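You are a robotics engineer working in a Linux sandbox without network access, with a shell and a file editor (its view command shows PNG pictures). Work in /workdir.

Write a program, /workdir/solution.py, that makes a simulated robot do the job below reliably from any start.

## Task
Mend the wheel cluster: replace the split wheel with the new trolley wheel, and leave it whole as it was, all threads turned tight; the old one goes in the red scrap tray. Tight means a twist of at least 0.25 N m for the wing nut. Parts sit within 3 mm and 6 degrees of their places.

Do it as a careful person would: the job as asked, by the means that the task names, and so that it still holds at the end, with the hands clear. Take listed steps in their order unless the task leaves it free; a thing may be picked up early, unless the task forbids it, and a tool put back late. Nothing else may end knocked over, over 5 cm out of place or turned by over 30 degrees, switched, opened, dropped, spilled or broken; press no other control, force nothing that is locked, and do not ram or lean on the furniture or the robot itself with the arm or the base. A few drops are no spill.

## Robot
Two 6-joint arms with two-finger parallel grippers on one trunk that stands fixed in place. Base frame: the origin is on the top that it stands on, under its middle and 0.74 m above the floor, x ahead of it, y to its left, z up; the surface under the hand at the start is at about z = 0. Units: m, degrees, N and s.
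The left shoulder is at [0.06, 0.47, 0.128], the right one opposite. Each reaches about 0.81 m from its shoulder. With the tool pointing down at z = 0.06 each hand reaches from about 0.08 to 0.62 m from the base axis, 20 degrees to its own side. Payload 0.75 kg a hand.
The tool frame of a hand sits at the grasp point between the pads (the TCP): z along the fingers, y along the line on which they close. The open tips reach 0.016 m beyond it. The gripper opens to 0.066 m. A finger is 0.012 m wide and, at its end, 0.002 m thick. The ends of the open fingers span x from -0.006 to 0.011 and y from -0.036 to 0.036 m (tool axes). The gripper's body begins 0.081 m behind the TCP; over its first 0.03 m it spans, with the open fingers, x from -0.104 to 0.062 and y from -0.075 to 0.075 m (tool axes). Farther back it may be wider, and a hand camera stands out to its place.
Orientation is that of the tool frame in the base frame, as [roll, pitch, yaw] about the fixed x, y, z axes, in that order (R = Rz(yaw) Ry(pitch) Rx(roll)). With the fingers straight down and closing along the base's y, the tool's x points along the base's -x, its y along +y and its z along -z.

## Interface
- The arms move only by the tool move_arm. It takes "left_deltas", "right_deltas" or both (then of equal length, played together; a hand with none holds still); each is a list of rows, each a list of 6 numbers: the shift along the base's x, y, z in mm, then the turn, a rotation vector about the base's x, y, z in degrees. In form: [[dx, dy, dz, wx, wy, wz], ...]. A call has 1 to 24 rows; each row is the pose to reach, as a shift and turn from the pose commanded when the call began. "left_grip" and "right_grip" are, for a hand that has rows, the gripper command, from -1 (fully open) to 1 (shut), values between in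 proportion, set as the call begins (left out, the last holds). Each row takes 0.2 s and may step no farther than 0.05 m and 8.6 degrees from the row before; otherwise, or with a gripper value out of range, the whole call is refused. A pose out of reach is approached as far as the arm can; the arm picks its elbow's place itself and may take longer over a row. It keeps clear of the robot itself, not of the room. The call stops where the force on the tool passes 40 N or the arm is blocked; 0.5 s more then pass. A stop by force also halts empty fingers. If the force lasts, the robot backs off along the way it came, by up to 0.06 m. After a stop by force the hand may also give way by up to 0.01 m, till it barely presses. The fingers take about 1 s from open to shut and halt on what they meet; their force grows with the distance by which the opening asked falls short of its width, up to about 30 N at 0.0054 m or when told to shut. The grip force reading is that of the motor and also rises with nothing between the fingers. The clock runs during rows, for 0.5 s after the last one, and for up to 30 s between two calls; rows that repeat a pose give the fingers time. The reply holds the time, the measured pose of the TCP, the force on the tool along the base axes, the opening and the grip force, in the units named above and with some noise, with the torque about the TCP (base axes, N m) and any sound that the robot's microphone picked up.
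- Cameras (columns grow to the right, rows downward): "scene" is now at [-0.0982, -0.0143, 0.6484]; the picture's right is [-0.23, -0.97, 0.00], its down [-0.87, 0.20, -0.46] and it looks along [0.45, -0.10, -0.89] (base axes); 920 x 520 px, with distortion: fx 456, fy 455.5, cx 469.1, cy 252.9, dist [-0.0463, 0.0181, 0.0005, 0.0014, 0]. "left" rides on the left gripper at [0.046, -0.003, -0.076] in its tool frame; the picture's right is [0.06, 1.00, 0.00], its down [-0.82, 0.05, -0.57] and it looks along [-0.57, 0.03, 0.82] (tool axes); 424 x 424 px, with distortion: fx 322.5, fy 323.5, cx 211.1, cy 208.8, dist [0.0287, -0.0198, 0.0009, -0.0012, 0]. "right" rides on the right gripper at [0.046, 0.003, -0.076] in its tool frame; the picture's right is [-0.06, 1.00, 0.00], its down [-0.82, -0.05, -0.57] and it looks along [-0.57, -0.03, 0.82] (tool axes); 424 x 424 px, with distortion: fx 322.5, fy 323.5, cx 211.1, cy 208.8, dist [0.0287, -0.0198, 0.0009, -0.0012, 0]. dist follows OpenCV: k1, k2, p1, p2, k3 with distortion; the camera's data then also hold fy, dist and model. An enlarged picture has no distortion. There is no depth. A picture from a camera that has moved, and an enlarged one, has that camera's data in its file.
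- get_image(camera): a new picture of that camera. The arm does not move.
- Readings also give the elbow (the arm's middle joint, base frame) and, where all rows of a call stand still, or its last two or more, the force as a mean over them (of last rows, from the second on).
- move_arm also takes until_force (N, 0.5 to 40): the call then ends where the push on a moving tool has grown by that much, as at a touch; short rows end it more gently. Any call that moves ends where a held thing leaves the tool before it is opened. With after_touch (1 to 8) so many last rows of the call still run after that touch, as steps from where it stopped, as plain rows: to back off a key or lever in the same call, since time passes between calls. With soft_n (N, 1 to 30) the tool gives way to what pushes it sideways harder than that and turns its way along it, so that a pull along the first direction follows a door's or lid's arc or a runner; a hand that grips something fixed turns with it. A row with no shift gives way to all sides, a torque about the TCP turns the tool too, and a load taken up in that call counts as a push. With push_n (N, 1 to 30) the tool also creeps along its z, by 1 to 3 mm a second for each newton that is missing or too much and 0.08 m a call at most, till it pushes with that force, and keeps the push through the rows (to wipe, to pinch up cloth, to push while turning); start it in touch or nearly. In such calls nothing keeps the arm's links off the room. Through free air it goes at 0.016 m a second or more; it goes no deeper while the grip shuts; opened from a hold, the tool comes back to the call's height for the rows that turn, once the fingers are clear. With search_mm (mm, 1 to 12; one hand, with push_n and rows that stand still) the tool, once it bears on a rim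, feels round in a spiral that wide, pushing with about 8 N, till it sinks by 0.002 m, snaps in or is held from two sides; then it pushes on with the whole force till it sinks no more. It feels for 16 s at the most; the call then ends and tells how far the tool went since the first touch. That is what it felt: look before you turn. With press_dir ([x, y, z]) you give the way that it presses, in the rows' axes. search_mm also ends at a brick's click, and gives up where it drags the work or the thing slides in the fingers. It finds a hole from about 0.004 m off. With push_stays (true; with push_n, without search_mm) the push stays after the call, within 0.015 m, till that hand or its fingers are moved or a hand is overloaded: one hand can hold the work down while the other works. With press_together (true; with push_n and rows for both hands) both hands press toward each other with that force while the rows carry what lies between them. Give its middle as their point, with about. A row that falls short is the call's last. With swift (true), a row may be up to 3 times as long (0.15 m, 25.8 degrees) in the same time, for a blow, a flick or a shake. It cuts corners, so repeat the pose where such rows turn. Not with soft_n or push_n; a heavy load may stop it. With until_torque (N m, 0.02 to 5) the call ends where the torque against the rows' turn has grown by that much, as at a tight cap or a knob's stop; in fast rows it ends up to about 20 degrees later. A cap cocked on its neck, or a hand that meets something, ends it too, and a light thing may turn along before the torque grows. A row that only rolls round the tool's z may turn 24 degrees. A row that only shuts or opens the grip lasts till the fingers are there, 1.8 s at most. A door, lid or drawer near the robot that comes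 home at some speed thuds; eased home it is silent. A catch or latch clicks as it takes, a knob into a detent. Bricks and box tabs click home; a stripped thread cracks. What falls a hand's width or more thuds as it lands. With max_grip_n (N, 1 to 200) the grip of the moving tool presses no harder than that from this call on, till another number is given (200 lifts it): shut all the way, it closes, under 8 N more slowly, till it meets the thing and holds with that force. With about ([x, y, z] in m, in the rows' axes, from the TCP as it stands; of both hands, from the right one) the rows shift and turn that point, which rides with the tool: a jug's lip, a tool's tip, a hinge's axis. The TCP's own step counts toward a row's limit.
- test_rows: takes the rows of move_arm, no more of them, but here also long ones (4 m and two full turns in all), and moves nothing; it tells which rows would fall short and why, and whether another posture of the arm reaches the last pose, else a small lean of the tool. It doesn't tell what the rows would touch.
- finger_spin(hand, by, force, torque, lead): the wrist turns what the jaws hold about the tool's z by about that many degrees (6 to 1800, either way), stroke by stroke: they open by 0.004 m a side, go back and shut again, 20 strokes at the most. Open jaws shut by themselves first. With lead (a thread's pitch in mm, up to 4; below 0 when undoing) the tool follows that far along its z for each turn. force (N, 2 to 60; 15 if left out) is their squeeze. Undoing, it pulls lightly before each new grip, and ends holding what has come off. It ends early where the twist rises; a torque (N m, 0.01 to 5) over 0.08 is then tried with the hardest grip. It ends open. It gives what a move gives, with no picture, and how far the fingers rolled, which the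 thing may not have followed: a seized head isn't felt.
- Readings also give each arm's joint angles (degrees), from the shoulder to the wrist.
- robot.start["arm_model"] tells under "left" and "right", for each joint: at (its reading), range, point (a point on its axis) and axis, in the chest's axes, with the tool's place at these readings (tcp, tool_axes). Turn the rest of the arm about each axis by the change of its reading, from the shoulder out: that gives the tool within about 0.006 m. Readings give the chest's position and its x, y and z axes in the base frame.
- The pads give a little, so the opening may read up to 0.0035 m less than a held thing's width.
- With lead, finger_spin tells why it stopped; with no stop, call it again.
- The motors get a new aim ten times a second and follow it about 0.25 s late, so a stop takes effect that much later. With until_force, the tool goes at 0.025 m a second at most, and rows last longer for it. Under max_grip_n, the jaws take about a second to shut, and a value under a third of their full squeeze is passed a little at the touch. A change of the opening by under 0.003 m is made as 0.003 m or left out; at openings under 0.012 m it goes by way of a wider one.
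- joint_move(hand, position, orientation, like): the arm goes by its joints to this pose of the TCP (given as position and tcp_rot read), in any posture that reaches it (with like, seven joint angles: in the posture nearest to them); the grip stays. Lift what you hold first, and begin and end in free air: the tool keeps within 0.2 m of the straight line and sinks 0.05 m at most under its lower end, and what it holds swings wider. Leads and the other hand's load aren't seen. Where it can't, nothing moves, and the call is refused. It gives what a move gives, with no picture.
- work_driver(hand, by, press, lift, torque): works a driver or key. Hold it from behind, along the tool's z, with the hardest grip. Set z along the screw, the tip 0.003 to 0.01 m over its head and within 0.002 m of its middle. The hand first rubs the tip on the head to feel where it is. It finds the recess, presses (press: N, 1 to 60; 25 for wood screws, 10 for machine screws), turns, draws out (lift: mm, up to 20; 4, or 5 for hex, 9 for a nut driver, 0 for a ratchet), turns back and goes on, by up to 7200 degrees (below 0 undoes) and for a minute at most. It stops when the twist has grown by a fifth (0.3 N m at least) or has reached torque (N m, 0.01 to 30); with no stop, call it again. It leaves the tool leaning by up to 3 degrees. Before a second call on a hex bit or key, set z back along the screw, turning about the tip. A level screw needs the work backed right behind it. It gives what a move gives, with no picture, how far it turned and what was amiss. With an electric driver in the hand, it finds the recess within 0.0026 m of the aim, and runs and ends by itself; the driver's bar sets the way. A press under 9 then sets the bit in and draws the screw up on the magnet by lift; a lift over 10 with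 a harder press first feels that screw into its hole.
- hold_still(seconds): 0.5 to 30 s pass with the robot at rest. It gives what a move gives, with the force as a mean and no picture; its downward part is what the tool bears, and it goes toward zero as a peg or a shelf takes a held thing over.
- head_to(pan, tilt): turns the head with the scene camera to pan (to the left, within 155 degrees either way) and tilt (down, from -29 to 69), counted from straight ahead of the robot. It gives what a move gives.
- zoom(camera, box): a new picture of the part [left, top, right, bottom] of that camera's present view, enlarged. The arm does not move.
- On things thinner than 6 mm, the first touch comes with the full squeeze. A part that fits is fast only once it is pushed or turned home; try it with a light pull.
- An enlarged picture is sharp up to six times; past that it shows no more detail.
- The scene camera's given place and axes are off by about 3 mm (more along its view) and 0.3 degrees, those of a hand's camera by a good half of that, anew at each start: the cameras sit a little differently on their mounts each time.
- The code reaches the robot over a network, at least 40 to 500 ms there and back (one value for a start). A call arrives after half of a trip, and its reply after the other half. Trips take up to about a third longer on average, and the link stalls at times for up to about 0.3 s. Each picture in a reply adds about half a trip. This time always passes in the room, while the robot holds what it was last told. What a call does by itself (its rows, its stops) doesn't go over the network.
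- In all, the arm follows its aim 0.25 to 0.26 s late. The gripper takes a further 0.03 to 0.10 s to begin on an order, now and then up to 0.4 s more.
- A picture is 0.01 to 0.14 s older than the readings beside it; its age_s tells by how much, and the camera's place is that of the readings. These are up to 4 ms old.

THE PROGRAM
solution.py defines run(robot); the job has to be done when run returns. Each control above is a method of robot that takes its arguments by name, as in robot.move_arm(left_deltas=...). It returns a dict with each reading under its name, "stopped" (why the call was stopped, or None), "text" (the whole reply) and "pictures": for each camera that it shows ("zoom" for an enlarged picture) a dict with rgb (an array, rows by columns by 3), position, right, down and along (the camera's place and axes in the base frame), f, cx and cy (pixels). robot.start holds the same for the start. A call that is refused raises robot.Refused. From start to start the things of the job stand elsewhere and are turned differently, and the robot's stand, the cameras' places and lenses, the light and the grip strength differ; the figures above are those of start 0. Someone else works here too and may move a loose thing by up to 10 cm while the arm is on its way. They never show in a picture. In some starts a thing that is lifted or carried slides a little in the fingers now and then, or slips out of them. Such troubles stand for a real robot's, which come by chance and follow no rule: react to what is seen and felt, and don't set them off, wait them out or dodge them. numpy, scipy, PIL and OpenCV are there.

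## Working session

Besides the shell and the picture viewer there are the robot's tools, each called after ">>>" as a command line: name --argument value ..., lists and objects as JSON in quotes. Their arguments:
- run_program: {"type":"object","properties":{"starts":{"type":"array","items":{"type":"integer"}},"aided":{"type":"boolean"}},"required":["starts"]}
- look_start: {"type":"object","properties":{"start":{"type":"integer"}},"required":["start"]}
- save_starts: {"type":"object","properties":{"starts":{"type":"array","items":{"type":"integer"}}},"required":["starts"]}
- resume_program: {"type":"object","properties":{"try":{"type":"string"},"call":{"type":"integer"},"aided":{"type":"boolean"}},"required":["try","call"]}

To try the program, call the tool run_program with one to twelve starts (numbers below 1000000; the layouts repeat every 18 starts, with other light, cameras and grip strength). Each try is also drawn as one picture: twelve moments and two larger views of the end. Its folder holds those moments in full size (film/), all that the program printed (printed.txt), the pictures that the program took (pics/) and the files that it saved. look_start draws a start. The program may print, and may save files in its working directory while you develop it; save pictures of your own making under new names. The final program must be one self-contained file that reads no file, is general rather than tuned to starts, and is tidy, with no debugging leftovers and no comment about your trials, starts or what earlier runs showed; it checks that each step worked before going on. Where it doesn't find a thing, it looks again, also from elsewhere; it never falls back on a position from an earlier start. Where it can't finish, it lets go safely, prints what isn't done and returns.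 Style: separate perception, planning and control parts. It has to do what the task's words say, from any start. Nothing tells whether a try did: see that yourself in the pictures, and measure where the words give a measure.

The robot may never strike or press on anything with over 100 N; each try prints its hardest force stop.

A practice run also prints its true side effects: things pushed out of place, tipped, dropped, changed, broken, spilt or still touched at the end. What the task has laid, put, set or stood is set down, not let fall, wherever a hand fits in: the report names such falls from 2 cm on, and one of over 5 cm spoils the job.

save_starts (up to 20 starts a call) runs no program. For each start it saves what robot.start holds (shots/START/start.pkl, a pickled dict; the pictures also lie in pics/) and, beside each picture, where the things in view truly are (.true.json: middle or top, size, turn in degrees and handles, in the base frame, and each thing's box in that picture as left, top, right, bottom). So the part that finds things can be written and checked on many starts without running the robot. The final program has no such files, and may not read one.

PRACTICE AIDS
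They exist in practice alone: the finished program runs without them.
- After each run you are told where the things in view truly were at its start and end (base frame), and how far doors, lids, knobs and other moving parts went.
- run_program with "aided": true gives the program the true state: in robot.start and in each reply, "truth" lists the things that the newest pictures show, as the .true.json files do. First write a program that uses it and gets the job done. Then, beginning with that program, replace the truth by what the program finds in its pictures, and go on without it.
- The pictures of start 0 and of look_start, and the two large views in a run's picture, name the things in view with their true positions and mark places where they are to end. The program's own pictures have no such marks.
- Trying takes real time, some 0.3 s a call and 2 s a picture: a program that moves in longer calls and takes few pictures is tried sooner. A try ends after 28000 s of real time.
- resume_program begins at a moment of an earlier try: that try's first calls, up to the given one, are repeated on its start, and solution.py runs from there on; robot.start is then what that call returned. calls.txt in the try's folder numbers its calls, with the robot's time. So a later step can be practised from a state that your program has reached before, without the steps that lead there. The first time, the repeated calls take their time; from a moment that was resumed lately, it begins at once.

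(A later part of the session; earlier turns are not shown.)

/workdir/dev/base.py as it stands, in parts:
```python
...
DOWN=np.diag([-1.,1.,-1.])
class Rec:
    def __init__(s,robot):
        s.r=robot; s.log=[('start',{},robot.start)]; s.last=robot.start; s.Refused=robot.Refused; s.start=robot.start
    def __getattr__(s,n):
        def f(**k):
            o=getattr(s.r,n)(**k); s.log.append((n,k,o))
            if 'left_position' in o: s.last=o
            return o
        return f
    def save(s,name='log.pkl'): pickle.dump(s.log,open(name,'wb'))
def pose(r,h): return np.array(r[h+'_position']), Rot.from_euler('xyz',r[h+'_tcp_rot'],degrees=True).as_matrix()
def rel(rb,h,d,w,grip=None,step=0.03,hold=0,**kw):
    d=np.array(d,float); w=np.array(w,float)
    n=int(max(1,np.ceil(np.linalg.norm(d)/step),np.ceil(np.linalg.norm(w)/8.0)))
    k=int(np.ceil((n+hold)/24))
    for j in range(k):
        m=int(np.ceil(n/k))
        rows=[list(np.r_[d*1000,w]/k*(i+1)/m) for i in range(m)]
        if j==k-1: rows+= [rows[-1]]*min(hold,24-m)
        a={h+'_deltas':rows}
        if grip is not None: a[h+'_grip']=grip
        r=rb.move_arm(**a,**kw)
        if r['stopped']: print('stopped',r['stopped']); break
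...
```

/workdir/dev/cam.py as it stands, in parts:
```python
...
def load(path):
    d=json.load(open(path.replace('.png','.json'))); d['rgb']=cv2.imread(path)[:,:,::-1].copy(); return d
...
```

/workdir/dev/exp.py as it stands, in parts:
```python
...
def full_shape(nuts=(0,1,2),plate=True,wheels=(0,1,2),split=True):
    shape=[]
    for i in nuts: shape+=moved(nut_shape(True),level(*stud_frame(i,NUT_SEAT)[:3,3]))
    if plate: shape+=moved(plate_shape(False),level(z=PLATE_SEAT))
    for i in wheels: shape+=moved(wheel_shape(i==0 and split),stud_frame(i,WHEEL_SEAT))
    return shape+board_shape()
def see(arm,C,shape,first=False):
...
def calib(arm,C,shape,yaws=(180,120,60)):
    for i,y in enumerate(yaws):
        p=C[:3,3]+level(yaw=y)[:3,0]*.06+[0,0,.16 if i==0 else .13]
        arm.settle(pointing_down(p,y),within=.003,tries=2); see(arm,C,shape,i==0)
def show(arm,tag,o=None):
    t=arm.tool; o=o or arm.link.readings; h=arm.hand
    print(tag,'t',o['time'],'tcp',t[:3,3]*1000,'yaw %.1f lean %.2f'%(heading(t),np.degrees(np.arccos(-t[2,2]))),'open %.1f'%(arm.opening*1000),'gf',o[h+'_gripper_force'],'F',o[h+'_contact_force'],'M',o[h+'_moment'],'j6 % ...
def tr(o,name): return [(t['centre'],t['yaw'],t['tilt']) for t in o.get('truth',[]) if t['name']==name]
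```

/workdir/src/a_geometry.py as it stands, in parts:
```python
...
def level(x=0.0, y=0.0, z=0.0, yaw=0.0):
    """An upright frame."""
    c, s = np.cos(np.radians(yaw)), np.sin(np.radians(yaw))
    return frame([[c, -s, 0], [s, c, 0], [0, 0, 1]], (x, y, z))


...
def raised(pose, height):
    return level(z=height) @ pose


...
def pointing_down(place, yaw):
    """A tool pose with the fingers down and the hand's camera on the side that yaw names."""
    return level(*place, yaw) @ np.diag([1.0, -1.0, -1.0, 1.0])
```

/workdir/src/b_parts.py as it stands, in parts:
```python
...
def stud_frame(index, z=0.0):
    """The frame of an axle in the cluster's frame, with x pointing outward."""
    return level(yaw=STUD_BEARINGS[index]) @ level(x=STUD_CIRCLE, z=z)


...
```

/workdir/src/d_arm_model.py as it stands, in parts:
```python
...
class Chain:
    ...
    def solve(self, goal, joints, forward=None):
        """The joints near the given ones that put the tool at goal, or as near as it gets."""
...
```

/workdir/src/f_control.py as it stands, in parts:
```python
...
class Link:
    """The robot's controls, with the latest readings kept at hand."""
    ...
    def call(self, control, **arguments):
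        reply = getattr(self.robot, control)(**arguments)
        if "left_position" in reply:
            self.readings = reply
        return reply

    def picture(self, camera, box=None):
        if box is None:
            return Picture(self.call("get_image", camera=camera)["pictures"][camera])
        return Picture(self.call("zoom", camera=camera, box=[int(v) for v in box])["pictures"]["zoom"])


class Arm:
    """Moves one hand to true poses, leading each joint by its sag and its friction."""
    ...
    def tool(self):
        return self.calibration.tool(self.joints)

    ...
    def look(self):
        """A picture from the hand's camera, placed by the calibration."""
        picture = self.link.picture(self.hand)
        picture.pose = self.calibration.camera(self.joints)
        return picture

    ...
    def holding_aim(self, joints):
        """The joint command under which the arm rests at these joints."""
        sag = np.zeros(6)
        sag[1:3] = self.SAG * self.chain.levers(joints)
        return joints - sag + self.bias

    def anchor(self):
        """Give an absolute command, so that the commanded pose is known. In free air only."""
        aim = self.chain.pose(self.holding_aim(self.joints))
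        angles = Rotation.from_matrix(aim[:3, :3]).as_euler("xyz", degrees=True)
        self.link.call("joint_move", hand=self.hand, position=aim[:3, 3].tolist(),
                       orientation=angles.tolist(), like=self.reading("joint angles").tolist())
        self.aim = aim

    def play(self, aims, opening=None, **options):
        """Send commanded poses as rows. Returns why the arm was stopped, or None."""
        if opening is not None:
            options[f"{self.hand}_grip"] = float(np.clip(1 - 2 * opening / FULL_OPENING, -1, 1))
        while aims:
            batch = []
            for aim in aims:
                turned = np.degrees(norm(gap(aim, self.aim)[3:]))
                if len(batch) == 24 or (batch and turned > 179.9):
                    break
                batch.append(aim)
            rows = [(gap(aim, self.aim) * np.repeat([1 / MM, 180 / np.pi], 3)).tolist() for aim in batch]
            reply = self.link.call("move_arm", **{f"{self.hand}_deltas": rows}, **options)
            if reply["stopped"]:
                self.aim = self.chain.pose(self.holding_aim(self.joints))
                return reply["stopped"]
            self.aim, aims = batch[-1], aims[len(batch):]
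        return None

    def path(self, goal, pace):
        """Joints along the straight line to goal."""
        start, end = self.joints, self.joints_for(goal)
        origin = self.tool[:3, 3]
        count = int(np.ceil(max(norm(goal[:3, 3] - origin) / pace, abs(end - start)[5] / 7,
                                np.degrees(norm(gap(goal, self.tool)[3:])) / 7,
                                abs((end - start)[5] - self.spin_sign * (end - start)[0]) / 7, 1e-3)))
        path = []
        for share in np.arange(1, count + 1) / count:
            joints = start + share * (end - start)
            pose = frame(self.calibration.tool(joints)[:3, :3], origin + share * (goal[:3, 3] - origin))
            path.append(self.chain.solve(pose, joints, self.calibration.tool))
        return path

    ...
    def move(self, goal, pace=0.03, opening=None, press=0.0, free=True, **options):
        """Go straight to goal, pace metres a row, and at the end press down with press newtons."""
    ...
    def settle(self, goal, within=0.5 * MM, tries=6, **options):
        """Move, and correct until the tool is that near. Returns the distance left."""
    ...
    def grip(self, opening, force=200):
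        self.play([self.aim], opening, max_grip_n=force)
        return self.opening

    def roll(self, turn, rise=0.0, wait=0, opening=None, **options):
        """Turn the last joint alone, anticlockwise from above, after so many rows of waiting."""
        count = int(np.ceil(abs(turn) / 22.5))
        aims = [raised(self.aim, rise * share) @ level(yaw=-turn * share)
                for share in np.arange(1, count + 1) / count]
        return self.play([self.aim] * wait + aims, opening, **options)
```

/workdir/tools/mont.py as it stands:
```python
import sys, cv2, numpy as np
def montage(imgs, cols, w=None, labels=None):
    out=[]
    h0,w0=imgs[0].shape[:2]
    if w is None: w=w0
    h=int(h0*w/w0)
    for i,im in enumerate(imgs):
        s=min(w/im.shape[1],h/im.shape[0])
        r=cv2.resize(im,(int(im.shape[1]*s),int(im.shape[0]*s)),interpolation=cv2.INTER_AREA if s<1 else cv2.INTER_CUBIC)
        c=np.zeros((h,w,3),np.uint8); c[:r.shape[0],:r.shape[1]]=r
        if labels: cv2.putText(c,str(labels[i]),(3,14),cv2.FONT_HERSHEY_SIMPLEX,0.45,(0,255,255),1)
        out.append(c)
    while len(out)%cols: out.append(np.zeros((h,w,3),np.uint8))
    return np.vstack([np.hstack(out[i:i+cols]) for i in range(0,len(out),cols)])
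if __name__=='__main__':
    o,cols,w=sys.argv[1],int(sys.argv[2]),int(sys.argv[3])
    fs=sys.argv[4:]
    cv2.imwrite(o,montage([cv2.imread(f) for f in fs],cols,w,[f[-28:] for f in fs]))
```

>>> run_program --starts '[6]' --aided true

```text
start 6: the program ran to its end; ended at 145 s after 79 calls; force stops 0; side effects: stair nut is still touched; picture: runs/007_start6/film.png
truly, at the start (base frame, m): trolley wheel middle [0.27, 0.013, 0.047], turned -90.0 degrees; trolley wheel middle [0.27, 0.117, 0.047], turned -90.0 degrees; trolley wheel middle [0.185, -0.141, 0.014], turned 123.0 degrees; star plate middle [0.225, 0.065, 0.073], turned -90.0 degrees; wing nut middle [0.27, 0.013, 0.075], turned -90.0 degrees; wing nut middle [0.27, 0.117, 0.075], turned -90.0 degrees; wing nut middle [0.18, 0.065, 0.075], turned -90.0 degrees; split wheel middle [0.18, 0.065, 0.047], turned -90.0 degrees; red scrap tray top [0.304, -0.303, 0.004], turned -90.0 degrees; scrap tray middle [0.304, -0.303, 0.015], turned -90.0 degrees; wheel cluster leaflet middle [0.561, 0.029, 0.133], turned -89.0 degrees
truly, at the end (base frame, m): trolley wheel middle [0.27, 0.013, 0.047], turned -90.0 degrees; trolley wheel middle [0.27, 0.117, 0.047], turned -90.0 degrees; trolley wheel middle [0.185, -0.141, 0.014], turned 123.0 degrees; star plate middle [0.225, 0.065, 0.073], turned -90.0 degrees; wing nut middle [0.27, 0.013, 0.075], turned -90.0 degrees; wing nut middle [0.27, 0.117, 0.075], turned -90.0 degrees; wing nut middle [0.18, 0.065, 0.083], turned 162.0 degrees; split wheel middle [0.18, 0.065, 0.047], turned -90.0 degrees; red scrap tray top [0.304, -0.303, 0.004], turned -90.0 degrees; scrap tray middle [0.304, -0.303, 0.015], turned -90.0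 degrees; wheel cluster leaflet middle [0.561, 0.029, 0.133], turned -89.0 degrees
34] yaw 0.1 lean 0.08 open 34.7 gf 32.9 F [-0.7, 5.0, -1.3] M [-0.33, -0.14, 0.03] j6 -104.3 None []
roll t 112.8 tcp [179.68  64.83  91.51] yaw 179.6 lean 0.09 open 34.7 gf 32.8 F [-0.4, 1.9, -0.3] M [-0.15, 0.0, 0.03] j6 75.2 None []
12 [([0.18, 0.065, 0.083], 81.0, 0)]
back t 115.8 tcp [179.4   65.05  91.61] yaw 0.7 lean 0.10 open 49.7 gf 0.1 F [0.6, -2.5, 0.7] M [0.13, 0.02, -0.03] j6 -103.7 None []
grip t 117.0 tcp [179.92  65.    91.56] yaw 0.1 lean 0.18 open 34.5 gf 33.1 F [0.7, -1.6, 0.5] M [-0.01, 0.08, -0.01] j6 -104.2 None []
roll t 119.2 tcp [179.7   65.01  91.64] yaw 179.1 lean 0.12 open 34.5 gf 33.3 F [0.4, -1.3, 0.6] M [-0.05, -0.05, -0.01] j6 74.8 None []
13 [([0.18, 0.065, 0.083], -101.0, 0)]
back t 122.3 tcp [179.61  65.45  91.81] yaw 0.8 lean 0.10 open 50.5 gf 0.1 F [-0.6, 0.3, 0.3] M [0.13, 0.04, -0.04] j6 -103.6 None []
grip t 123.5 tcp [179.69  64.71  92.12] yaw 0.2 lean 0.14 open 34.2 gf 32.8 F [-0.6, 3.9, -0.1] M [-0.23, -0.03, 0.04] j6 -104.1 None []
roll t 125.7 tcp [179.86  65.61  92.28] yaw 179.2 lean 0.20 open 34.2 gf 32.9 F [-0.2, 2.4, -0.1] M [-0.1, -0.09, -0.03] j6 74.9 None []
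14 [([0.18, 0.065, 0.084], 78.0, 2)]
back t 128.8 tcp [179.4   65.05  92.39] yaw 0.8 lean 0.10 open 50.2 gf 0.1 F [0.2, 1.7, -0.4] M [-0.02, -0.04, 0.01] j6 -103.6 None []
grip t 129.8 tcp [179.94  64.99  92.56] yaw 0.2 lean 0.19 open 34.2 gf 32.9 F [0.2, 1.5, -0.8] M [-0.08, 0.02, -0.03] j6 -104.1 None []
roll t 131.9 tcp [179.37  65.33  92.75] yaw 179.0 lean 0.17 open 34.2 gf 32.9 F [-0.6, 2.8, -0.1] M [-0.11, -0.15, -0.03] j6 74.7 None []
15 [([0.18, 0.065, 0.084], -106.0, 1)]
back t 135.2 tcp [179.36  65.55  92.93] yaw 0.7 lean 0.17 open 50.2 gf 0.0 F [-0.2, 0.8, -0.5] M [0.13, 0.05, -0.02] j6 -103.7 None []
grip t 136.2 tcp [179.62  64.63  93.11] yaw 0.0 lean 0.02 open 34.6 gf 33.1 F [1.1, -4.7, 4.0] M [0.25, 0.09, 0.02] j6 -104.4 None []
roll t 138.3 tcp [179.85  64.9   93.25] yaw 179.1 lean 0.14 open 34.6 gf 33.0 F [-0.6, 2.2, -0.6] M [-0.16, -0.03, 0.02] j6 74.8 None []
16 [([0.18, 0.065, 0.083], 72.0, 0)]
back t 141.5 tcp [179.75  64.92  93.63] yaw 0.8 lean 0.06 open 49.6 gf 0.0 F [-0.2, 0.5, -0.3] M [-0.02, -0.03, 0.04] j6 -103.6 None []
grip t 142.5 tcp [180.64  64.99  93.56] yaw 0.2 lean 0.19 open 14.0 gf 32.9 F [0.0, 2.4, 0.6] M [-0.11, -0.07, 0.03] j6 -104.1 None []
roll t 144.7 tcp [179.43  65.14  93.68] yaw 179.2 lean 0.08 open 13.9 gf 33.1 F [-0.9, -1.7, 1.2] M [0.18, 0.13, -0.04] j6 74.7 None []
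17 [([0.18, 0.065, 0.083], 162.0, 0)]
```

```bash
cd /workdir && cat runs/007_start6/printed.txt | cut -c1-170 | head -70; python3 tools/mont.py view/m.png 4 400 $(ls runs/007_start6/pics/*_left.png | tail -5) $(ls runs/007_start6/film/* | tail -3)
```

```text
see 0.92 513 [-20.89 -12.79  -1.33] [-3.96  4.24  3.86]
see 0.93 629 [-0.84  1.14  0.06] [ 0.27  0.47 -0.15]
see 0.94 629 [-0.35 -0.92 -0.42] [-0.27 -0.12  0.07]
0.00015566857893584853
see 0.91 286 [ 0.62 -1.26  0.21] [-0.05 -0.39  0.03]
0.0004768652337448468
see 0.86 245 [0.11 0.29 0.31] [ 0.12 -0.22 -0.  ]
down t 33.1 tcp [179.68  65.07  85.34] yaw 0.0 lean 0.11 open 50.0 gf 0.1 F [0.6, -0.9, 0.0] M [0.17, 0.02, -0.06] j6 -104.4 None []
grip t 34.3 tcp [180.17  65.03  85.37] yaw 0.0 lean 0.14 open 35.9 gf 33.4 F [-1.1, 4.7, -1.3] M [-0.47, -0.13, 0.03] j6 -104.3 None []
roll t 36.6 tcp [179.67  65.27  85.04] yaw 179.3 lean 0.04 open 35.4 gf 32.5 F [1.0, -3.3, 0.4] M [0.18, 0.15, -0.03] j6 74.9 None []
0 [([0.18, 0.065, 0.076], 89.0, 0)]
back t 39.6 tcp [179.74  65.17  84.92] yaw 0.7 lean 0.06 open 50.3 gf 0.0 F [0.7, -1.2, -1.8] M [-0.18, -0.04, 0.0] j6 -103.7 None []
grip t 41.1 tcp [180.05  65.26  84.85] yaw 0.0 lean 0.03 open 35.2 gf 32.7 F [-0.5, 0.8, -0.2] M [-0.27, 0.05, -0.02] j6 -104.4 None []
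roll t 43.2 tcp [179.98  65.35  85.17] yaw 179.0 lean 0.10 open 35.0 gf 32.0 F [0.5, 0.4, 0.3] M [-0.02, -0.06, -0.06] j6 74.6 None []
1 [([0.18, 0.065, 0.076], -92.0, 0)]
back t 46.2 tcp [179.58  65.26  85.54] yaw 0.8 lean 0.03 open 50.0 gf 0.0 F [1.6, -5.2, 0.6] M [0.16, 0.07, -0.01] j6 -103.6 None []
grip t 47.2 tcp [179.57  65.25  85.25] yaw 0.0 lean 0.04 open 35.0 gf 33.2 F [-0.5, 2.5, -1.0] M [-0.43, 0.09, 0.0] j6 -104.3 None []
roll t 49.3 tcp [180.42  65.31  85.91] yaw 178.7 lean 0.28 open 34.9 gf 33.4 F [0.8, 0.7, 0.5] M [0.0, -0.21, -0.05] j6 74.4 None []
2 [([0.18, 0.065, 0.077], 87.0, 0)]
back t 52.4 tcp [180.21  65.42  86.09] yaw 0.6 lean 0.19 open 49.9 gf 0.1 F [-1.0, 1.9, -1.6] M [-0.17, -0.03, 0.04] j6 -103.7 None []
grip t 53.5 tcp [179.88  65.25  85.95] yaw 0.1 lean 0.05 open 35.0 gf 33.0 F [2.0, -3.9, 0.5] M [0.31, 0.14, -0.04] j6 -104.3 None []
roll t 55.7 tcp [180.09  65.02  86.37] yaw 178.9 lean 0.18 open 34.9 gf 32.7 F [0.6, 0.9, -0.1] M [0.0, -0.08, -0.03] j6 74.6 None []
3 [([0.18, 0.065, 0.078], -94.0, 0)]
back t 58.9 tcp [179.03  65.38  86.93] yaw 0.5 lean 0.20 open 49.9 gf 0.1 F [-0.4, -1.2, -0.7] M [0.12, 0.12, 0.04] j6 -103.9 None []
grip t 60.0 tcp [179.09  64.98  86.79] yaw 0.1 lean 0.15 open 35.0 gf 33.0 F [0.1, -2.8, 0.0] M [0.2, 0.1, -0.03] j6 -104.4 None []
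roll t 62.2 tcp [180.81  65.    87.09] yaw 179.0 lean 0.29 open 34.9 gf 33.2 F [1.5, 1.7, 0.3] M [-0.1, -0.09, -0.01] j6 74.7 None []
4 [([0.18, 0.065, 0.078], 86.0, 0)]
back t 65.2 tcp [179.31  65.37  87.31] yaw 1.0 lean 0.10 open 49.9 gf 0.1 F [-1.2, 5.2, -3.2] M [-0.17, -0.01, 0.02] j6 -103.5 None []
grip t 66.3 tcp [179.39  65.08  87.19] yaw 0.1 lean 0.15 open 34.9 gf 33.3 F [-0.2, -2.0, -0.1] M [0.23, 0.08, 0.01] j6 -104.4 None []
roll t 68.5 tcp [180.33  65.    87.69] yaw 178.8 lean 0.28 open 34.9 gf 33.3 F [0.8, -1.7, -0.2] M [0.01, -0.12, -0.07] j6 74.5 None []
5 [([0.18, 0.065, 0.079], -95.0, 0)]
back t 71.5 tcp [179.32  65.07  87.81] yaw 0.9 lean 0.11 open 49.9 gf 0.2 F [-1.7, 4.5, -2.9] M [-0.22, -0.03, 0.07] j6 -103.6 None []
grip t 72.6 tcp [179.42  64.84  87.64] yaw 0.1 lean 0.06 open 34.9 gf 33.2 F [0.2, 1.3, -0.8] M [-0.2, 0.06, 0.01] j6 -104.3 None []
roll t 74.8 tcp [180.05  64.99  88.29] yaw 178.8 lean 0.28 open 34.8 gf 33.2 F [-0.2, 2.0, -0.3] M [-0.03, -0.09, -0.06] j6 74.5 None []
6 [([0.18, 0.065, 0.079], 84.0, 0)]
back t 77.9 tcp [179.52  64.65  88.42] yaw 0.4 lean 0.04 open 49.8 gf 0.1 F [1.3, -3.8, 0.2] M [0.06, 0.0, -0.05] j6 -104.0 None []
grip t 79.1 tcp [179.83  64.73  88.44] yaw 0.2 lean 0.07 open 34.9 gf 32.4 F [0.5, -0.1, 0.6] M [0.1, -0.12, 0.02] j6 -104.2 None []
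roll t 81.2 tcp [179.76  64.82  88.96] yaw 179.1 lean 0.12 open 34.8 gf 33.1 F [0.3, 2.9, -0.1] M [-0.11, -0.02, 0.01] j6 74.7 None []
7 [([0.18, 0.065, 0.08], -96.0, 0)]
back t 84.4 tcp [179.54  65.05  89.02] yaw 0.3 lean 0.04 open 49.8 gf 0.0 F [0.0, -0.6, 0.4] M [0.09, -0.05, -0.03] j6 -104.1 None []
grip t 85.4 tcp [179.68  65.11  88.88] yaw 0.1 lean 0.19 open 34.9 gf 32.8 F [1.1, 0.3, -0.4] M [-0.06, 0.11, -0.02] j6 -104.2 None []
roll t 87.5 tcp [179.89  65.21  89.38] yaw 179.0 lean 0.21 open 34.8 gf 33.7 F [0.2, 2.0, -0.7] M [0.03, -0.2, -0.05] j6 74.7 None []
8 [([0.18, 0.065, 0.081], 83.0, 0)]
back t 90.5 tcp [179.26  65.07  89.51] yaw 0.5 lean 0.13 open 49.8 gf 0.1 F [0.7, -3.2, 0.3] M [0.15, 0.02, -0.01] j6 -103.9 None []
grip t 91.7 tcp [179.66  65.13  89.54] yaw -0.0 lean 0.06 open 34.8 gf 33.2 F [2.1, -2.6, 3.3] M [0.32, 0.08, -0.03] j6 -104.4 None []
roll t 93.8 tcp [180.19  65.    90.08] yaw 179.1 lean 0.22 open 34.8 gf 33.2 F [-0.1, 1.8, 0.5] M [0.04, -0.02, 0.0] j6 74.8 None []
9 [([0.18, 0.065, 0.081], -97.0, 0)]
back t 96.8 tcp [179.75  64.84  90.11] yaw 0.8 lean 0.06 open 49.8 gf 0.1 F [1.2, -2.5, 0.2] M [0.14, 0.04, -0.02] j6 -103.6 None []
grip t 98.0 tcp [180.08  64.9   90.06] yaw 0.2 lean 0.18 open 34.8 gf 33.3 F [-0.1, 5.5, -1.4] M [-0.32, -0.12, 0.0] j6 -104.1 None []
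roll t 100.2 tcp [180.11  65.1   90.68] yaw 178.9 lean 0.22 open 34.7 gf 32.7 F [0.3, 1.4, -0.2] M [0.09, -0.11, -0.06] j6 74.6 None []
10 [([0.18, 0.065, 0.082], 82.0, 0)]
back t 103.2 tcp [179.57  64.94  90.71] yaw 0.5 lean 0.04 open 49.7 gf 0.0 F [-0.7, -0.5, 0.4] M [0.07, -0.03, -0.02] j6 -103.9 None []
grip t 104.2 tcp [179.9   65.01  90.76] yaw -0.1 lean 0.16 open 34.8 gf 32.9 F [0.0, 2.2, 0.1] M [-0.13, 0.09, -0.02] j6 -104.4 None []
roll t 106.4 tcp [180.03  64.99  91.38] yaw 179.0 lean 0.22 open 34.7 gf 33.0 F [0.2, 1.4, -0.4] M [0.16, -0.13, -0.05] j6 74.7 None []
11 [([0.18, 0.065, 0.083], -99.0, 0)]
back t 109.4 tcp [179.39  64.63  91.31] yaw 0.6 lean 0.05 open 49.7 gf 0.1 F [1.2, -4.1, 0.8] M [0.22, 0.03, -0.05] j6 -103.7 None []
grip t 110.6 tcp [179.9   65.02  91.34] yaw 0.1 lean 0.08 open 34.7 gf 32.9 F [-0.7, 5.0, -1.3] M [-0.33, -0.14, 0.03] j6 -104.3 None []
roll t 112.8 tcp [179.68  64.83  91.51] yaw 179.6 lean 0.09 open 34.7 gf 32.8 F [-0.4, 1.9, -0.3] M [-0.15, 0.0, 0.03] j6 75.2 None []
12 [([0.18, 0.065, 0.083], 81.0, 0)]
back t 115.8 tcp [179.4   65.05  91.61] yaw 0.7 lean 0.10 open 49.7 gf 0.1 F [0.6, -2.5, 0.7] M [0.13, 0.02, -0.03] j6 -103.7 None []
grip t 117.0 tcp [179.92  65.    91.56] yaw 0.1 lean 0.18 open 34.5 gf 33.1 F [0.7, -1.6, 0.5] M [-0.01, 0.08, -0.01] j6 -104.2 None []
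roll t 119.2 tcp [179.7   65.01  91.64] yaw 179.1 lean 0.12 open 34.5 gf 33.3 F [0.4, -1.3, 0.6] M [-0.05, -0.05, -0.01] j6 74.8 None []
13 [([0.18, 0.065, 0.083], -101.0, 0)]
back t 122.3 tcp [179.61  65.45  91.81] yaw 0.8 lean 0.10 open 50.5 gf 0.1 F [-0.6, 0.3, 0.3] M [0.13, 0.04, -0.04] j6 -103.6 None []
grip t 123.5 tcp [179.69  64.71  92.12] yaw 0.2 lean 0.14 open 34.2 gf 32.8 F [-0.6, 3.9, -0.1] M [-0.23, -0.03, 0.04] j6 -104.1 None []
roll t 125.7 tcp [179.86  65.61  92.28] yaw 179.2 lean 0.20 open 34.2 gf 32.9 F [-0.2, 2.4, -0.1] M [-0.1, -0.09, -0.03] j6 74.9 None []
14 [([0.18, 0.065, 0.084], 78.0, 2)]
back t 128.8 tcp [179.4   65.05  92.39] yaw 0.8 lean 0.10 open 50.2 gf 0.1 F [0.2, 1.7, -0.4] M [-0.02, -0.04, 0.01] j6 -103.6 None []
grip t 129.8 tcp [179.94  64.99  92.56] yaw 0.2 lean 0.19 open 34.2 gf 32.9 F [0.2, 1.5, -0.8] M [-0.08, 0.02, -0.03] j6 -104.1 None []
roll t 131.9 tcp [179.37  65.33  92.75] yaw 179.0 lean 0.17 open 34.2 gf 32.9 F [-0.6, 2.8, -0.1] M [-0.11, -0.15, -0.03] j6 74.7 None []
```

View /workdir/view/m.png

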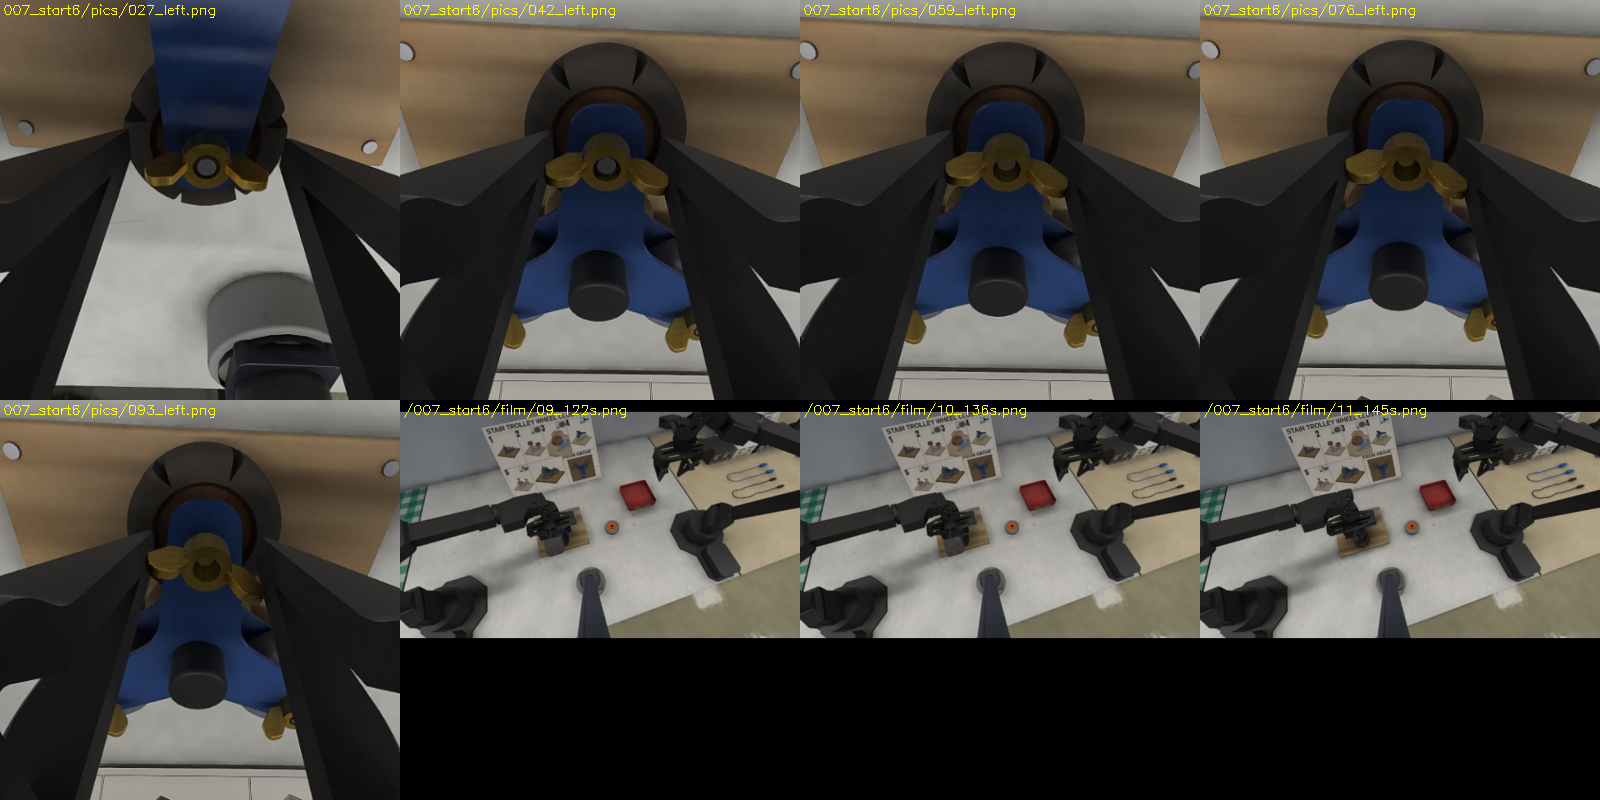

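```bash
cd /workdir && python3 - <<'E'
s=open('src/f_control.py').read()
i=s.index("    def roll(self")
s=s[:i]+'''    def roll(self, angle, rise=0.0, wait=0, pace=22.5, opening=None, **options):
        """Turn the last joint alone to an angle, after so many rows of waiting."""
        joints = self.joints
        turn = angle + self.bias[5] - self.chain.solve(self.aim, joints)[5]
        count = int(np.ceil(abs(turn) / pace + 1e-6))
        shares = np.r_[np.zeros(wait), np.arange(1, count + 1) / count]
        rows = [[0, 0, rise * share / MM, *(-self.aim[:3, 2] * turn * share)] for share in shares]
        stopped = self.send(rows, opening, **options)
        if not stopped:
            self.aim = raised(self.aim, rise) @ level(yaw=-turn)
        return stopped
'''
a=s.index("    def play(self"); b=s.index("    def path(self")
s=s[:a]+'''    def send(self, rows, opening=None, **options):
        """One call of move_arm. Returns why the arm was stopped, or None."""
        if opening is not None:
            options[f"{self.hand}_grip"] = float(np.clip(1 - 2 * opening / FULL_OPENING, -1, 1))
        options[f"{self.hand}_deltas"] = np.array(rows, float).tolist()
        stopped = self.link.call("move_arm", **options)["stopped"]
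        if stopped:
            self.aim = self.chain.pose(self.holding_aim(self.joints))
        return stopped

    def play(self, aims, opening=None, **options):
        """Send commanded poses as rows, in as many calls as it takes."""
        while aims:
            rows = [gap(aim, self.aim) * np.repeat([1 / MM, 180 / np.pi], 3) for aim in aims[:24]]
            rows = list(itertools.takewhile(lambda row: norm(row[3:]) < 170, rows))
            stopped = self.send(rows, opening, **options)
            if stopped:
                return stopped
            self.aim, aims = aims[len(rows) - 1], aims[len(rows):]
        return None

'''+s[b:]
open('src/f_control.py','w').write(s)
s=open('dev/base.py').read()
a=s.index("class Rec"); b=s.index("def pose(")
s=s[:a]+'''class Rec:
    """logs calls; replay=(run, n): answers the first n calls (all kinds) from that run's log"""
    def __init__(s,robot,replay=None):
        import glob
        s.r=robot; s.Refused=robot.Refused; s.start=robot.start; s.queue=[]
        if replay:
            old=pickle.load(open(glob.glob(f'/workdir/runs/{replay[0]}*/log.pkl')[0],'rb'))
            s.start=old[0][2]; s.queue=old[1:replay[1]+1]
        s.log=[('start',{},s.start)]; s.last=s.start
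    def __getattr__(s,n):
        def f(**k):
            if s.queue:
                n0,k0,o=s.queue.pop(0)
                assert n0==n,('replay differs',len(s.log),n0,n)
                if not s.queue: print('--- live from here')
            else: o=getattr(s.r,n)(**k)
            s.log.append((n,k,o))
            if 'left_position' in o: s.last=o
            return o
        return f
    def save(s,name='log.pkl'): pickle.dump(s.log,open(name,'wb'))
'''+s[b:]
open('dev/base.py','w').write(s)
E
head -12 runs/007_start6/calls.txt; wc -l runs/007_start6/calls.txt; python3 -c "
import pickle;print(len(pickle.load(open('/workdir/runs/007_start6/log.pkl','rb'))))"
cat > solution.py <<'E'
import sys; sys.path.insert(0,'/workdir/dev')
from exp import *
def undo(L,C,i,sh,park):
    p=(C@stud_frame(i))[:3,3]
    L.move(raised(L.tool,.13-L.tool[2,3]))
    L.settle(pointing_down(p+[0,0,.12],0),opening=.05,within=.002); see(L,C,sh)
    L.settle(pointing_down(p+[0,0,.085],0),pace=.008); show(L,'down')
    end=L.joints[5]+180
    for k in range(14):
        if k: L.roll(L.joints[5]-180,wait=3,opening=.05)
        L.grip(0); L.roll(end+1,.000625 if k<13 else 0)
    show(L,'undone'); print(tr(L.link.readings,'wing nut'))
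    t=L.tool
    L.move(raised(t,.006),pace=.003,free=False); show(L,'pull'); L.move(raised(t,.03),pace=.006); L.look()
    L.move(pointing_down([*park,t[2,3]+.03],180)); L.settle(pointing_down([*park,.03],180)); L.look()
    L.move(pointing_down([*park,.0195],180),pace=.003,free=False); show(L,'set'); L.grip(.055); L.move(pointing_down([*park,.06],180)); L.look()
    print(tr(L.link.readings,'wing nut'))
def run(robot):
    rb=Rec(robot); link=Link(rb); L,R=Arm(link,'left'),Arm(link,'right')
    try:
        L.anchor(); R.anchor(); R.move(pointing_down([.2,-.33,.25],180))
        C=level(.24,.065); sh=full_shape(); calib(L,C,sh,(180,90,0))
        for i in range(3):
            undo(L,C,i,full_shape(range(i,3)),[.14+.05*i,.215])
        sh=full_shape(())
        L.move(raised(L.tool,.08)); L.settle(pointing_down([.24,.065,.14],180),opening=.05,within=.002); see(L,C,sh)
        L.settle(pointing_down([.24,.065,.085],180),pace=.008); L.grip(0); show(L,'knob'); L.look()
        t=L.tool; L.move(raised(t,.02),pace=.004); show(L,'lift'); L.look(); L.move(raised(t,.04)); L.look()
        L.move(pointing_down([.33,.27,.125],180)); L.settle(pointing_down([.33,.27,.035],180)); L.move(pointing_down([.33,.27,.022],180),pace=.003,free=False); L.grip(.05); L.move(pointing_down([.33,.27,.08],180)); L.look()
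        L.move(pointing_down([.33,.27,.15],180)); L.look(); print(tr(link.readings,'star plate'))
        link.picture('scene'); link.picture('scene',[330,200,490,330])
        sh=full_shape((),False)
        for y in (180,90,0):
            L.settle(pointing_down(C[:3,3]+level(yaw=y)[:3,0]*.04+[0,0,.13],y),within=.003,opening=.066); see(L,C,sh)
        L.settle(pointing_down([.18,.065,.11],0),within=.002); see(L,C,sh)
        L.settle(pointing_down([.18,.065,.08],0),pace=.008); see(L,C,sh)
        L.settle(pointing_down([.18,.065,.055],0),pace=.005); see(L,C,sh); show(L,'wheel'); L.grip(0); show(L,'wheel'); L.look()
        t=L.tool; L.move(raised(t,.05),pace=.005); show(L,'lift'); L.look()
        L.move(pointing_down([.09,.1,.105],0)); L.settle(pointing_down([.09,.1,.03],0));  L.move(pointing_down([.09,.1,.021],0),pace=.003,free=False); L.grip(.066); L.move(pointing_down([.09,.1,.11],0),pace=.01); L.look()
        sh=full_shape((),False,(1,2))
        for y in (0,90,180):
            L.settle(pointing_down(np.array([.18,.065,.11])+level(yaw=y)[:3,0]*.03,y),within=.003); see(L,C,sh)
        link.picture('left',[100,100,324,324])
    finally: rb.save()
E
```

```text
1 0.8 s joint_move
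2 1.6 s joint_move
3 4.3 s move_arm
4 6.7 s move_arm
5 6.8 s get_image
6 11.4 s move_arm
7 11.5 s get_image
8 15.7 s move_arm
9 15.7 s get_image
10 18.1 s move_arm
11 19.6 s move_arm
12 20.9 s move_arm
79 runs/007_start6/calls.txt
80
```

>>> run_program --starts '[6]' --aided true

```text
start 6: the program ran to its end; ended at 471 s after 255 calls; force stops 0; side effects: none; picture: runs/008_start6/film.png
truly, at the start (base frame, m): trolley wheel middle [0.27, 0.013, 0.047], turned -90.0 degrees; trolley wheel middle [0.27, 0.117, 0.047], turned -90.0 degrees; trolley wheel middle [0.185, -0.141, 0.014], turned 123.0 degrees; star plate middle [0.225, 0.065, 0.073], turned -90.0 degrees; wing nut middle [0.27, 0.013, 0.075], turned -90.0 degrees; wing nut middle [0.27, 0.117, 0.075], turned -90.0 degrees; wing nut middle [0.18, 0.065, 0.075], turned -90.0 degrees; split wheel middle [0.18, 0.065, 0.047], turned -90.0 degrees; red scrap tray top [0.304, -0.303, 0.004], turned -90.0 degrees; scrap tray middle [0.304, -0.303, 0.015], turned -90.0 degrees; wheel cluster leaflet middle [0.561, 0.029, 0.133], turned -89.0 degrees
truly, at the end (base frame, m): trolley wheel middle [0.27, 0.013, 0.047], turned -90.0 degrees; trolley wheel middle [0.271, 0.117, 0.047], turned -89.0 degrees; trolley wheel middle [0.185, -0.141, 0.014], turned 123.0 degrees; star plate middle [0.195, 0.146, 0.028], turned -94.0 degrees; wing nut middle [0.24, 0.217, 0.01], turned -90.0 degrees; wing nut middle [0.19, 0.214, 0.01], turned -92.0 degrees; wing nut middle [0.141, 0.214, 0.01], turned -90.0 degrees; split wheel middle [0.089, 0.101, 0.014], turned -90.0 degrees; red scrap tray top [0.304, -0.303, 0.004], turned -90.0 degrees; scrap tray middle [0.304,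 -0.303, 0.015], turned -90.0 degrees; wheel cluster leaflet middle [0.561, 0.029, 0.133], turned -89.0 degrees
013, 0.075], -90.0, 0), ([0.27, 0.117, 0.083], -91.0, 0), ([0.141, 0.214, 0.01], -90.0, 0)]
pull t 241.4 tcp [268.85 118.21  98.48] yaw -179.3 lean 0.46 open 36.3 gf 32.9 F [-2.6, 3.0, -3.0] M [-0.13, -0.1, 0.0] j6 61.7 None []
set t 254.1 tcp [189.44 214.94  21.71] yaw 179.8 lean 0.20 open 36.3 gf 33.0 F [-2.1, 5.2, 3.7] M [-0.09, -0.05, 0.01] j6 64.7 None []
[([0.27, 0.013, 0.075], -90.0, 0), ([0.19, 0.214, 0.01], -92.0, 0), ([0.141, 0.214, 0.01], -90.0, 0)]
see 0.96 454 [0.24 0.1  0.81] [ 0.28 -0.14 -0.01]
down t 275.2 tcp [269.88  13.12  85.56] yaw 0.0 lean 0.01 open 50.3 gf 0.0 F [3.1, -7.6, 2.2] M [0.16, 0.14, 0.0] j6 -112.9 None []
undone t 366.2 tcp [269.42  13.24  94.63] yaw -179.8 lean 0.10 open 36.3 gf 32.8 F [-1.4, 3.6, 0.4] M [-0.1, -0.07, 0.02] j6 67.4 None []
[([0.27, 0.013, 0.083], -89.0, 0), ([0.19, 0.214, 0.01], -92.0, 0), ([0.141, 0.214, 0.01], -90.0, 0)]
pull t 368.0 tcp [268.61  13.34  98.13] yaw -179.6 lean 0.17 open 36.3 gf 33.3 F [2.1, -1.4, -1.1] M [0.02, 0.07, -0.02] j6 67.6 None []
set t 378.3 tcp [239.55 215.27  22.22] yaw 179.9 lean 0.23 open 36.3 gf 33.0 F [-2.5, 2.4, 7.7] M [0.26, 0.22, 0.0] j6 56.3 None []
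[([0.241, 0.214, 0.01], -90.0, 0), ([0.19, 0.214, 0.01], -92.0, 0), ([0.141, 0.214, 0.01], -90.0, 0)]
see 0.87 343 [ 0.08  0.47 -0.44] [0.05 0.16 0.05]
knob t 392.3 tcp [240.64  64.69  84.91] yaw -179.8 lean 0.01 open 24.6 gf 33.5 F [-2.2, 2.1, 0.6] M [-0.24, -0.12, 0.0] j6 68.0 None []
lift t 394.8 tcp [241.21  64.58 102.87] yaw -179.8 lean 0.05 open 24.6 gf 33.7 F [2.3, -3.7, -1.0] M [0.13, 0.14, 0.0] j6 68.0 None []
[([0.195, 0.146, 0.028], -94.0, 17)]
see 0.79 344 [-0.18  0.11  0.07] [ 0.14 -0.3  -0.12]
see 0.90 443 [ 0.19  0.23 -0.2 ] [-0.11  0.42 -0.24]
see 0.88 419 [-0.06  0.09 -0.23] [ 0.02  0.25 -0.15]
see 0.79 148 [ 0.13 -0.03 -0.42] [-0.08 -0.05  0.07]
see 0.79 119 [-0.25  0.22 -0.25] [-0.08  0.03  0.07]
see 0.85 122 [-0.49 -0.26 -0.62] [-0.25  0.31  0.01]
wheel t 438.6 tcp [180.27  64.69  55.57] yaw 0.2 lean 0.11 open 65.9 gf 0.0 F [0.6, -3.6, -0.1] M [0.2, 0.09, -0.04] j6 -104.3 None []
wheel t 440.4 tcp [180.2   65.09  55.69] yaw 0.3 lean 0.13 open 58.9 gf 32.4 F [1.1, -0.9, 0.3] M [0.21, 0.09, -0.02] j6 -104.2 None []
lift t 443.9 tcp [179.96  66.09 103.41] yaw 0.1 lean 0.48 open 58.9 gf 32.9 F [0.2, 0.2, -3.5] M [-0.13, -0.04, 0.02] j6 -104.4 None []
see 0.75 148 [-0.14 -0.08 -0.04] [ 0.03 -0.01 -0.1 ]
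see 0.89 206 [-0.12  0.99  1.5 ] [ 0.54  0.21 -0.1 ]
see 0.81 350 [ 0.34 -0.13  0.23] [ 0.04 -0.29  0.11]
```

```bash
cd /workdir; cat runs/008_start6/printed.txt | cut -c1-200; ls runs/008_start6/pics/*.png | wc -l; python3 tools/mont.py view/m.png 5 380 $(ls runs/008_start6/pics/*_left.png | tail -22 | head -10) ; python3 tools/mont.py view/m2.png 5 380 $(ls runs/008_start6/pics/*_left.png | tail -12) $(ls runs/008_start6/pics/*zoom.png)
```

```text
see 0.92 510 [-20.87 -12.53  -1.06] [-3.93  4.25  3.82]
see 0.93 620 [-0.62  0.79 -0.22] [ 0.21  0.46 -0.04]
see 0.93 618 [-0.07  0.17 -1.09] [-0.11 -0.19  0.04]
see 0.92 293 [ 0.71 -1.15  0.09] [-0.04 -0.41  0.03]
down t 26.0 tcp [179.73  64.81  85.05] yaw -0.1 lean 0.05 open 50.0 gf 0.1 F [-0.4, 1.6, -2.8] M [-0.04, -0.03, -0.03] j6 -104.5 None []
undone t 117.9 tcp [180.78  64.61  93.23] yaw -179.8 lean 0.16 open 34.5 gf 33.1 F [-0.4, 0.8, -0.1] M [0.14, 0.01, -0.04] j6 75.7 None []
[([0.27, 0.013, 0.075], -90.0, 0), ([0.27, 0.117, 0.075], -90.0, 0), ([0.182, 0.064, 0.085], -90.0, 3)]
pull t 119.7 tcp [180.79  64.16  98.21] yaw -179.7 lean 0.18 open 34.5 gf 33.2 F [1.0, -0.4, -1.4] M [0.09, 0.01, 0.03] j6 75.8 None []
set t 132.5 tcp [140.3  214.68  19.68] yaw 179.9 lean 0.23 open 34.5 gf 33.0 F [-1.4, 0.8, -2.7] M [0.01, -0.01, 0.02] j6 74.7 None []
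[([0.27, 0.013, 0.075], -90.0, 0), ([0.27, 0.117, 0.075], -90.0, 0), ([0.141, 0.214, 0.01], -90.0, 0)]
see 0.93 430 [0.21 0.21 0.77] [-0.19 -0.03 -0.06]
down t 148.2 tcp [269.83 117.35  84.96] yaw 0.0 lean 0.20 open 50.5 gf 0.0 F [1.4, -2.2, 0.2] M [0.19, 0.07, 0.0] j6 -119.1 None []
undone t 239.7 tcp [270.07 117.04  94.34] yaw -179.3 lean 0.12 open 36.3 gf 32.8 F [-2.6, 2.9, 0.7] M [-0.04, -0.02, -0.07] j6 61.5 None []
[([0.27, 0.013, 0.075], -90.0, 0), ([0.27, 0.117, 0.083], -91.0, 0), ([0.141, 0.214, 0.01], -90.0, 0)]
pull t 241.4 tcp [268.85 118.21  98.48] yaw -179.3 lean 0.46 open 36.3 gf 32.9 F [-2.6, 3.0, -3.0] M [-0.13, -0.1, 0.0] j6 61.7 None []
set t 254.1 tcp [189.44 214.94  21.71] yaw 179.8 lean 0.20 open 36.3 gf 33.0 F [-2.1, 5.2, 3.7] M [-0.09, -0.05, 0.01] j6 64.7 None []
[([0.27, 0.013, 0.075], -90.0, 0), ([0.19, 0.214, 0.01], -92.0, 0), ([0.141, 0.214, 0.01], -90.0, 0)]
see 0.96 454 [0.24 0.1  0.81] [ 0.28 -0.14 -0.01]
down t 275.2 tcp [269.88  13.12  85.56] yaw 0.0 lean 0.01 open 50.3 gf 0.0 F [3.1, -7.6, 2.2] M [0.16, 0.14, 0.0] j6 -112.9 None []
undone t 366.2 tcp [269.42  13.24  94.63] yaw -179.8 lean 0.10 open 36.3 gf 32.8 F [-1.4, 3.6, 0.4] M [-0.1, -0.07, 0.02] j6 67.4 None []
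[([0.27, 0.013, 0.083], -89.0, 0), ([0.19, 0.214, 0.01], -92.0, 0), ([0.141, 0.214, 0.01], -90.0, 0)]
pull t 368.0 tcp [268.61  13.34  98.13] yaw -179.6 lean 0.17 open 36.3 gf 33.3 F [2.1, -1.4, -1.1] M [0.02, 0.07, -0.02] j6 67.6 None []
set t 378.3 tcp [239.55 215.27  22.22] yaw 179.9 lean 0.23 open 36.3 gf 33.0 F [-2.5, 2.4, 7.7] M [0.26, 0.22, 0.0] j6 56.3 None []
[([0.241, 0.214, 0.01], -90.0, 0), ([0.19, 0.214, 0.01], -92.0, 0), ([0.141, 0.214, 0.01], -90.0, 0)]
see 0.87 343 [ 0.08  0.47 -0.44] [0.05 0.16 0.05]
knob t 392.3 tcp [240.64  64.69  84.91] yaw -179.8 lean 0.01 open 24.6 gf 33.5 F [-2.2, 2.1, 0.6] M [-0.24, -0.12, 0.0] j6 68.0 None []
lift t 394.8 tcp [241.21  64.58 102.87] yaw -179.8 lean 0.05 open 24.6 gf 33.7 F [2.3, -3.7, -1.0] M [0.13, 0.14, 0.0] j6 68.0 None []
[([0.195, 0.146, 0.028], -94.0, 17)]
see 0.79 344 [-0.18  0.11  0.07] [ 0.14 -0.3  -0.12]
see 0.90 443 [ 0.19  0.23 -0.2 ] [-0.11  0.42 -0.24]
see 0.88 419 [-0.06  0.09 -0.23] [ 0.02  0.25 -0.15]
see 0.79 148 [ 0.13 -0.03 -0.42] [-0.08 -0.05  0.07]
see 0.79 119 [-0.25  0.22 -0.25] [-0.08  0.03  0.07]
see 0.85 122 [-0.49 -0.26 -0.62] [-0.25  0.31  0.01]
wheel t 438.6 tcp [180.27  64.69  55.57] yaw 0.2 lean 0.11 open 65.9 gf 0.0 F [0.6, -3.6, -0.1] M [0.2, 0.09, -0.04] j6 -104.3 None []
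wheel t 440.4 tcp [180.2   65.09  55.69] yaw 0.3 lean 0.13 open 58.9 gf 32.4 F [1.1, -0.9, 0.3] M [0.21, 0.09, -0.02] j6 -104.2 None []
lift t 443.9 tcp [179.96  66.09 103.41] yaw 0.1 lean 0.48 open 58.9 gf 32.9 F [0.2, 0.2, -3.5] M [-0.13, -0.04, 0.02] j6 -104.4 None []
see 0.75 148 [-0.14 -0.08 -0.04] [ 0.03 -0.01 -0.1 ]
see 0.89 206 [-0.12  0.99  1.5 ] [ 0.54  0.21 -0.1 ]
see 0.81 350 [ 0.34 -0.13  0.23] [ 0.04 -0.29  0.11]
39
```

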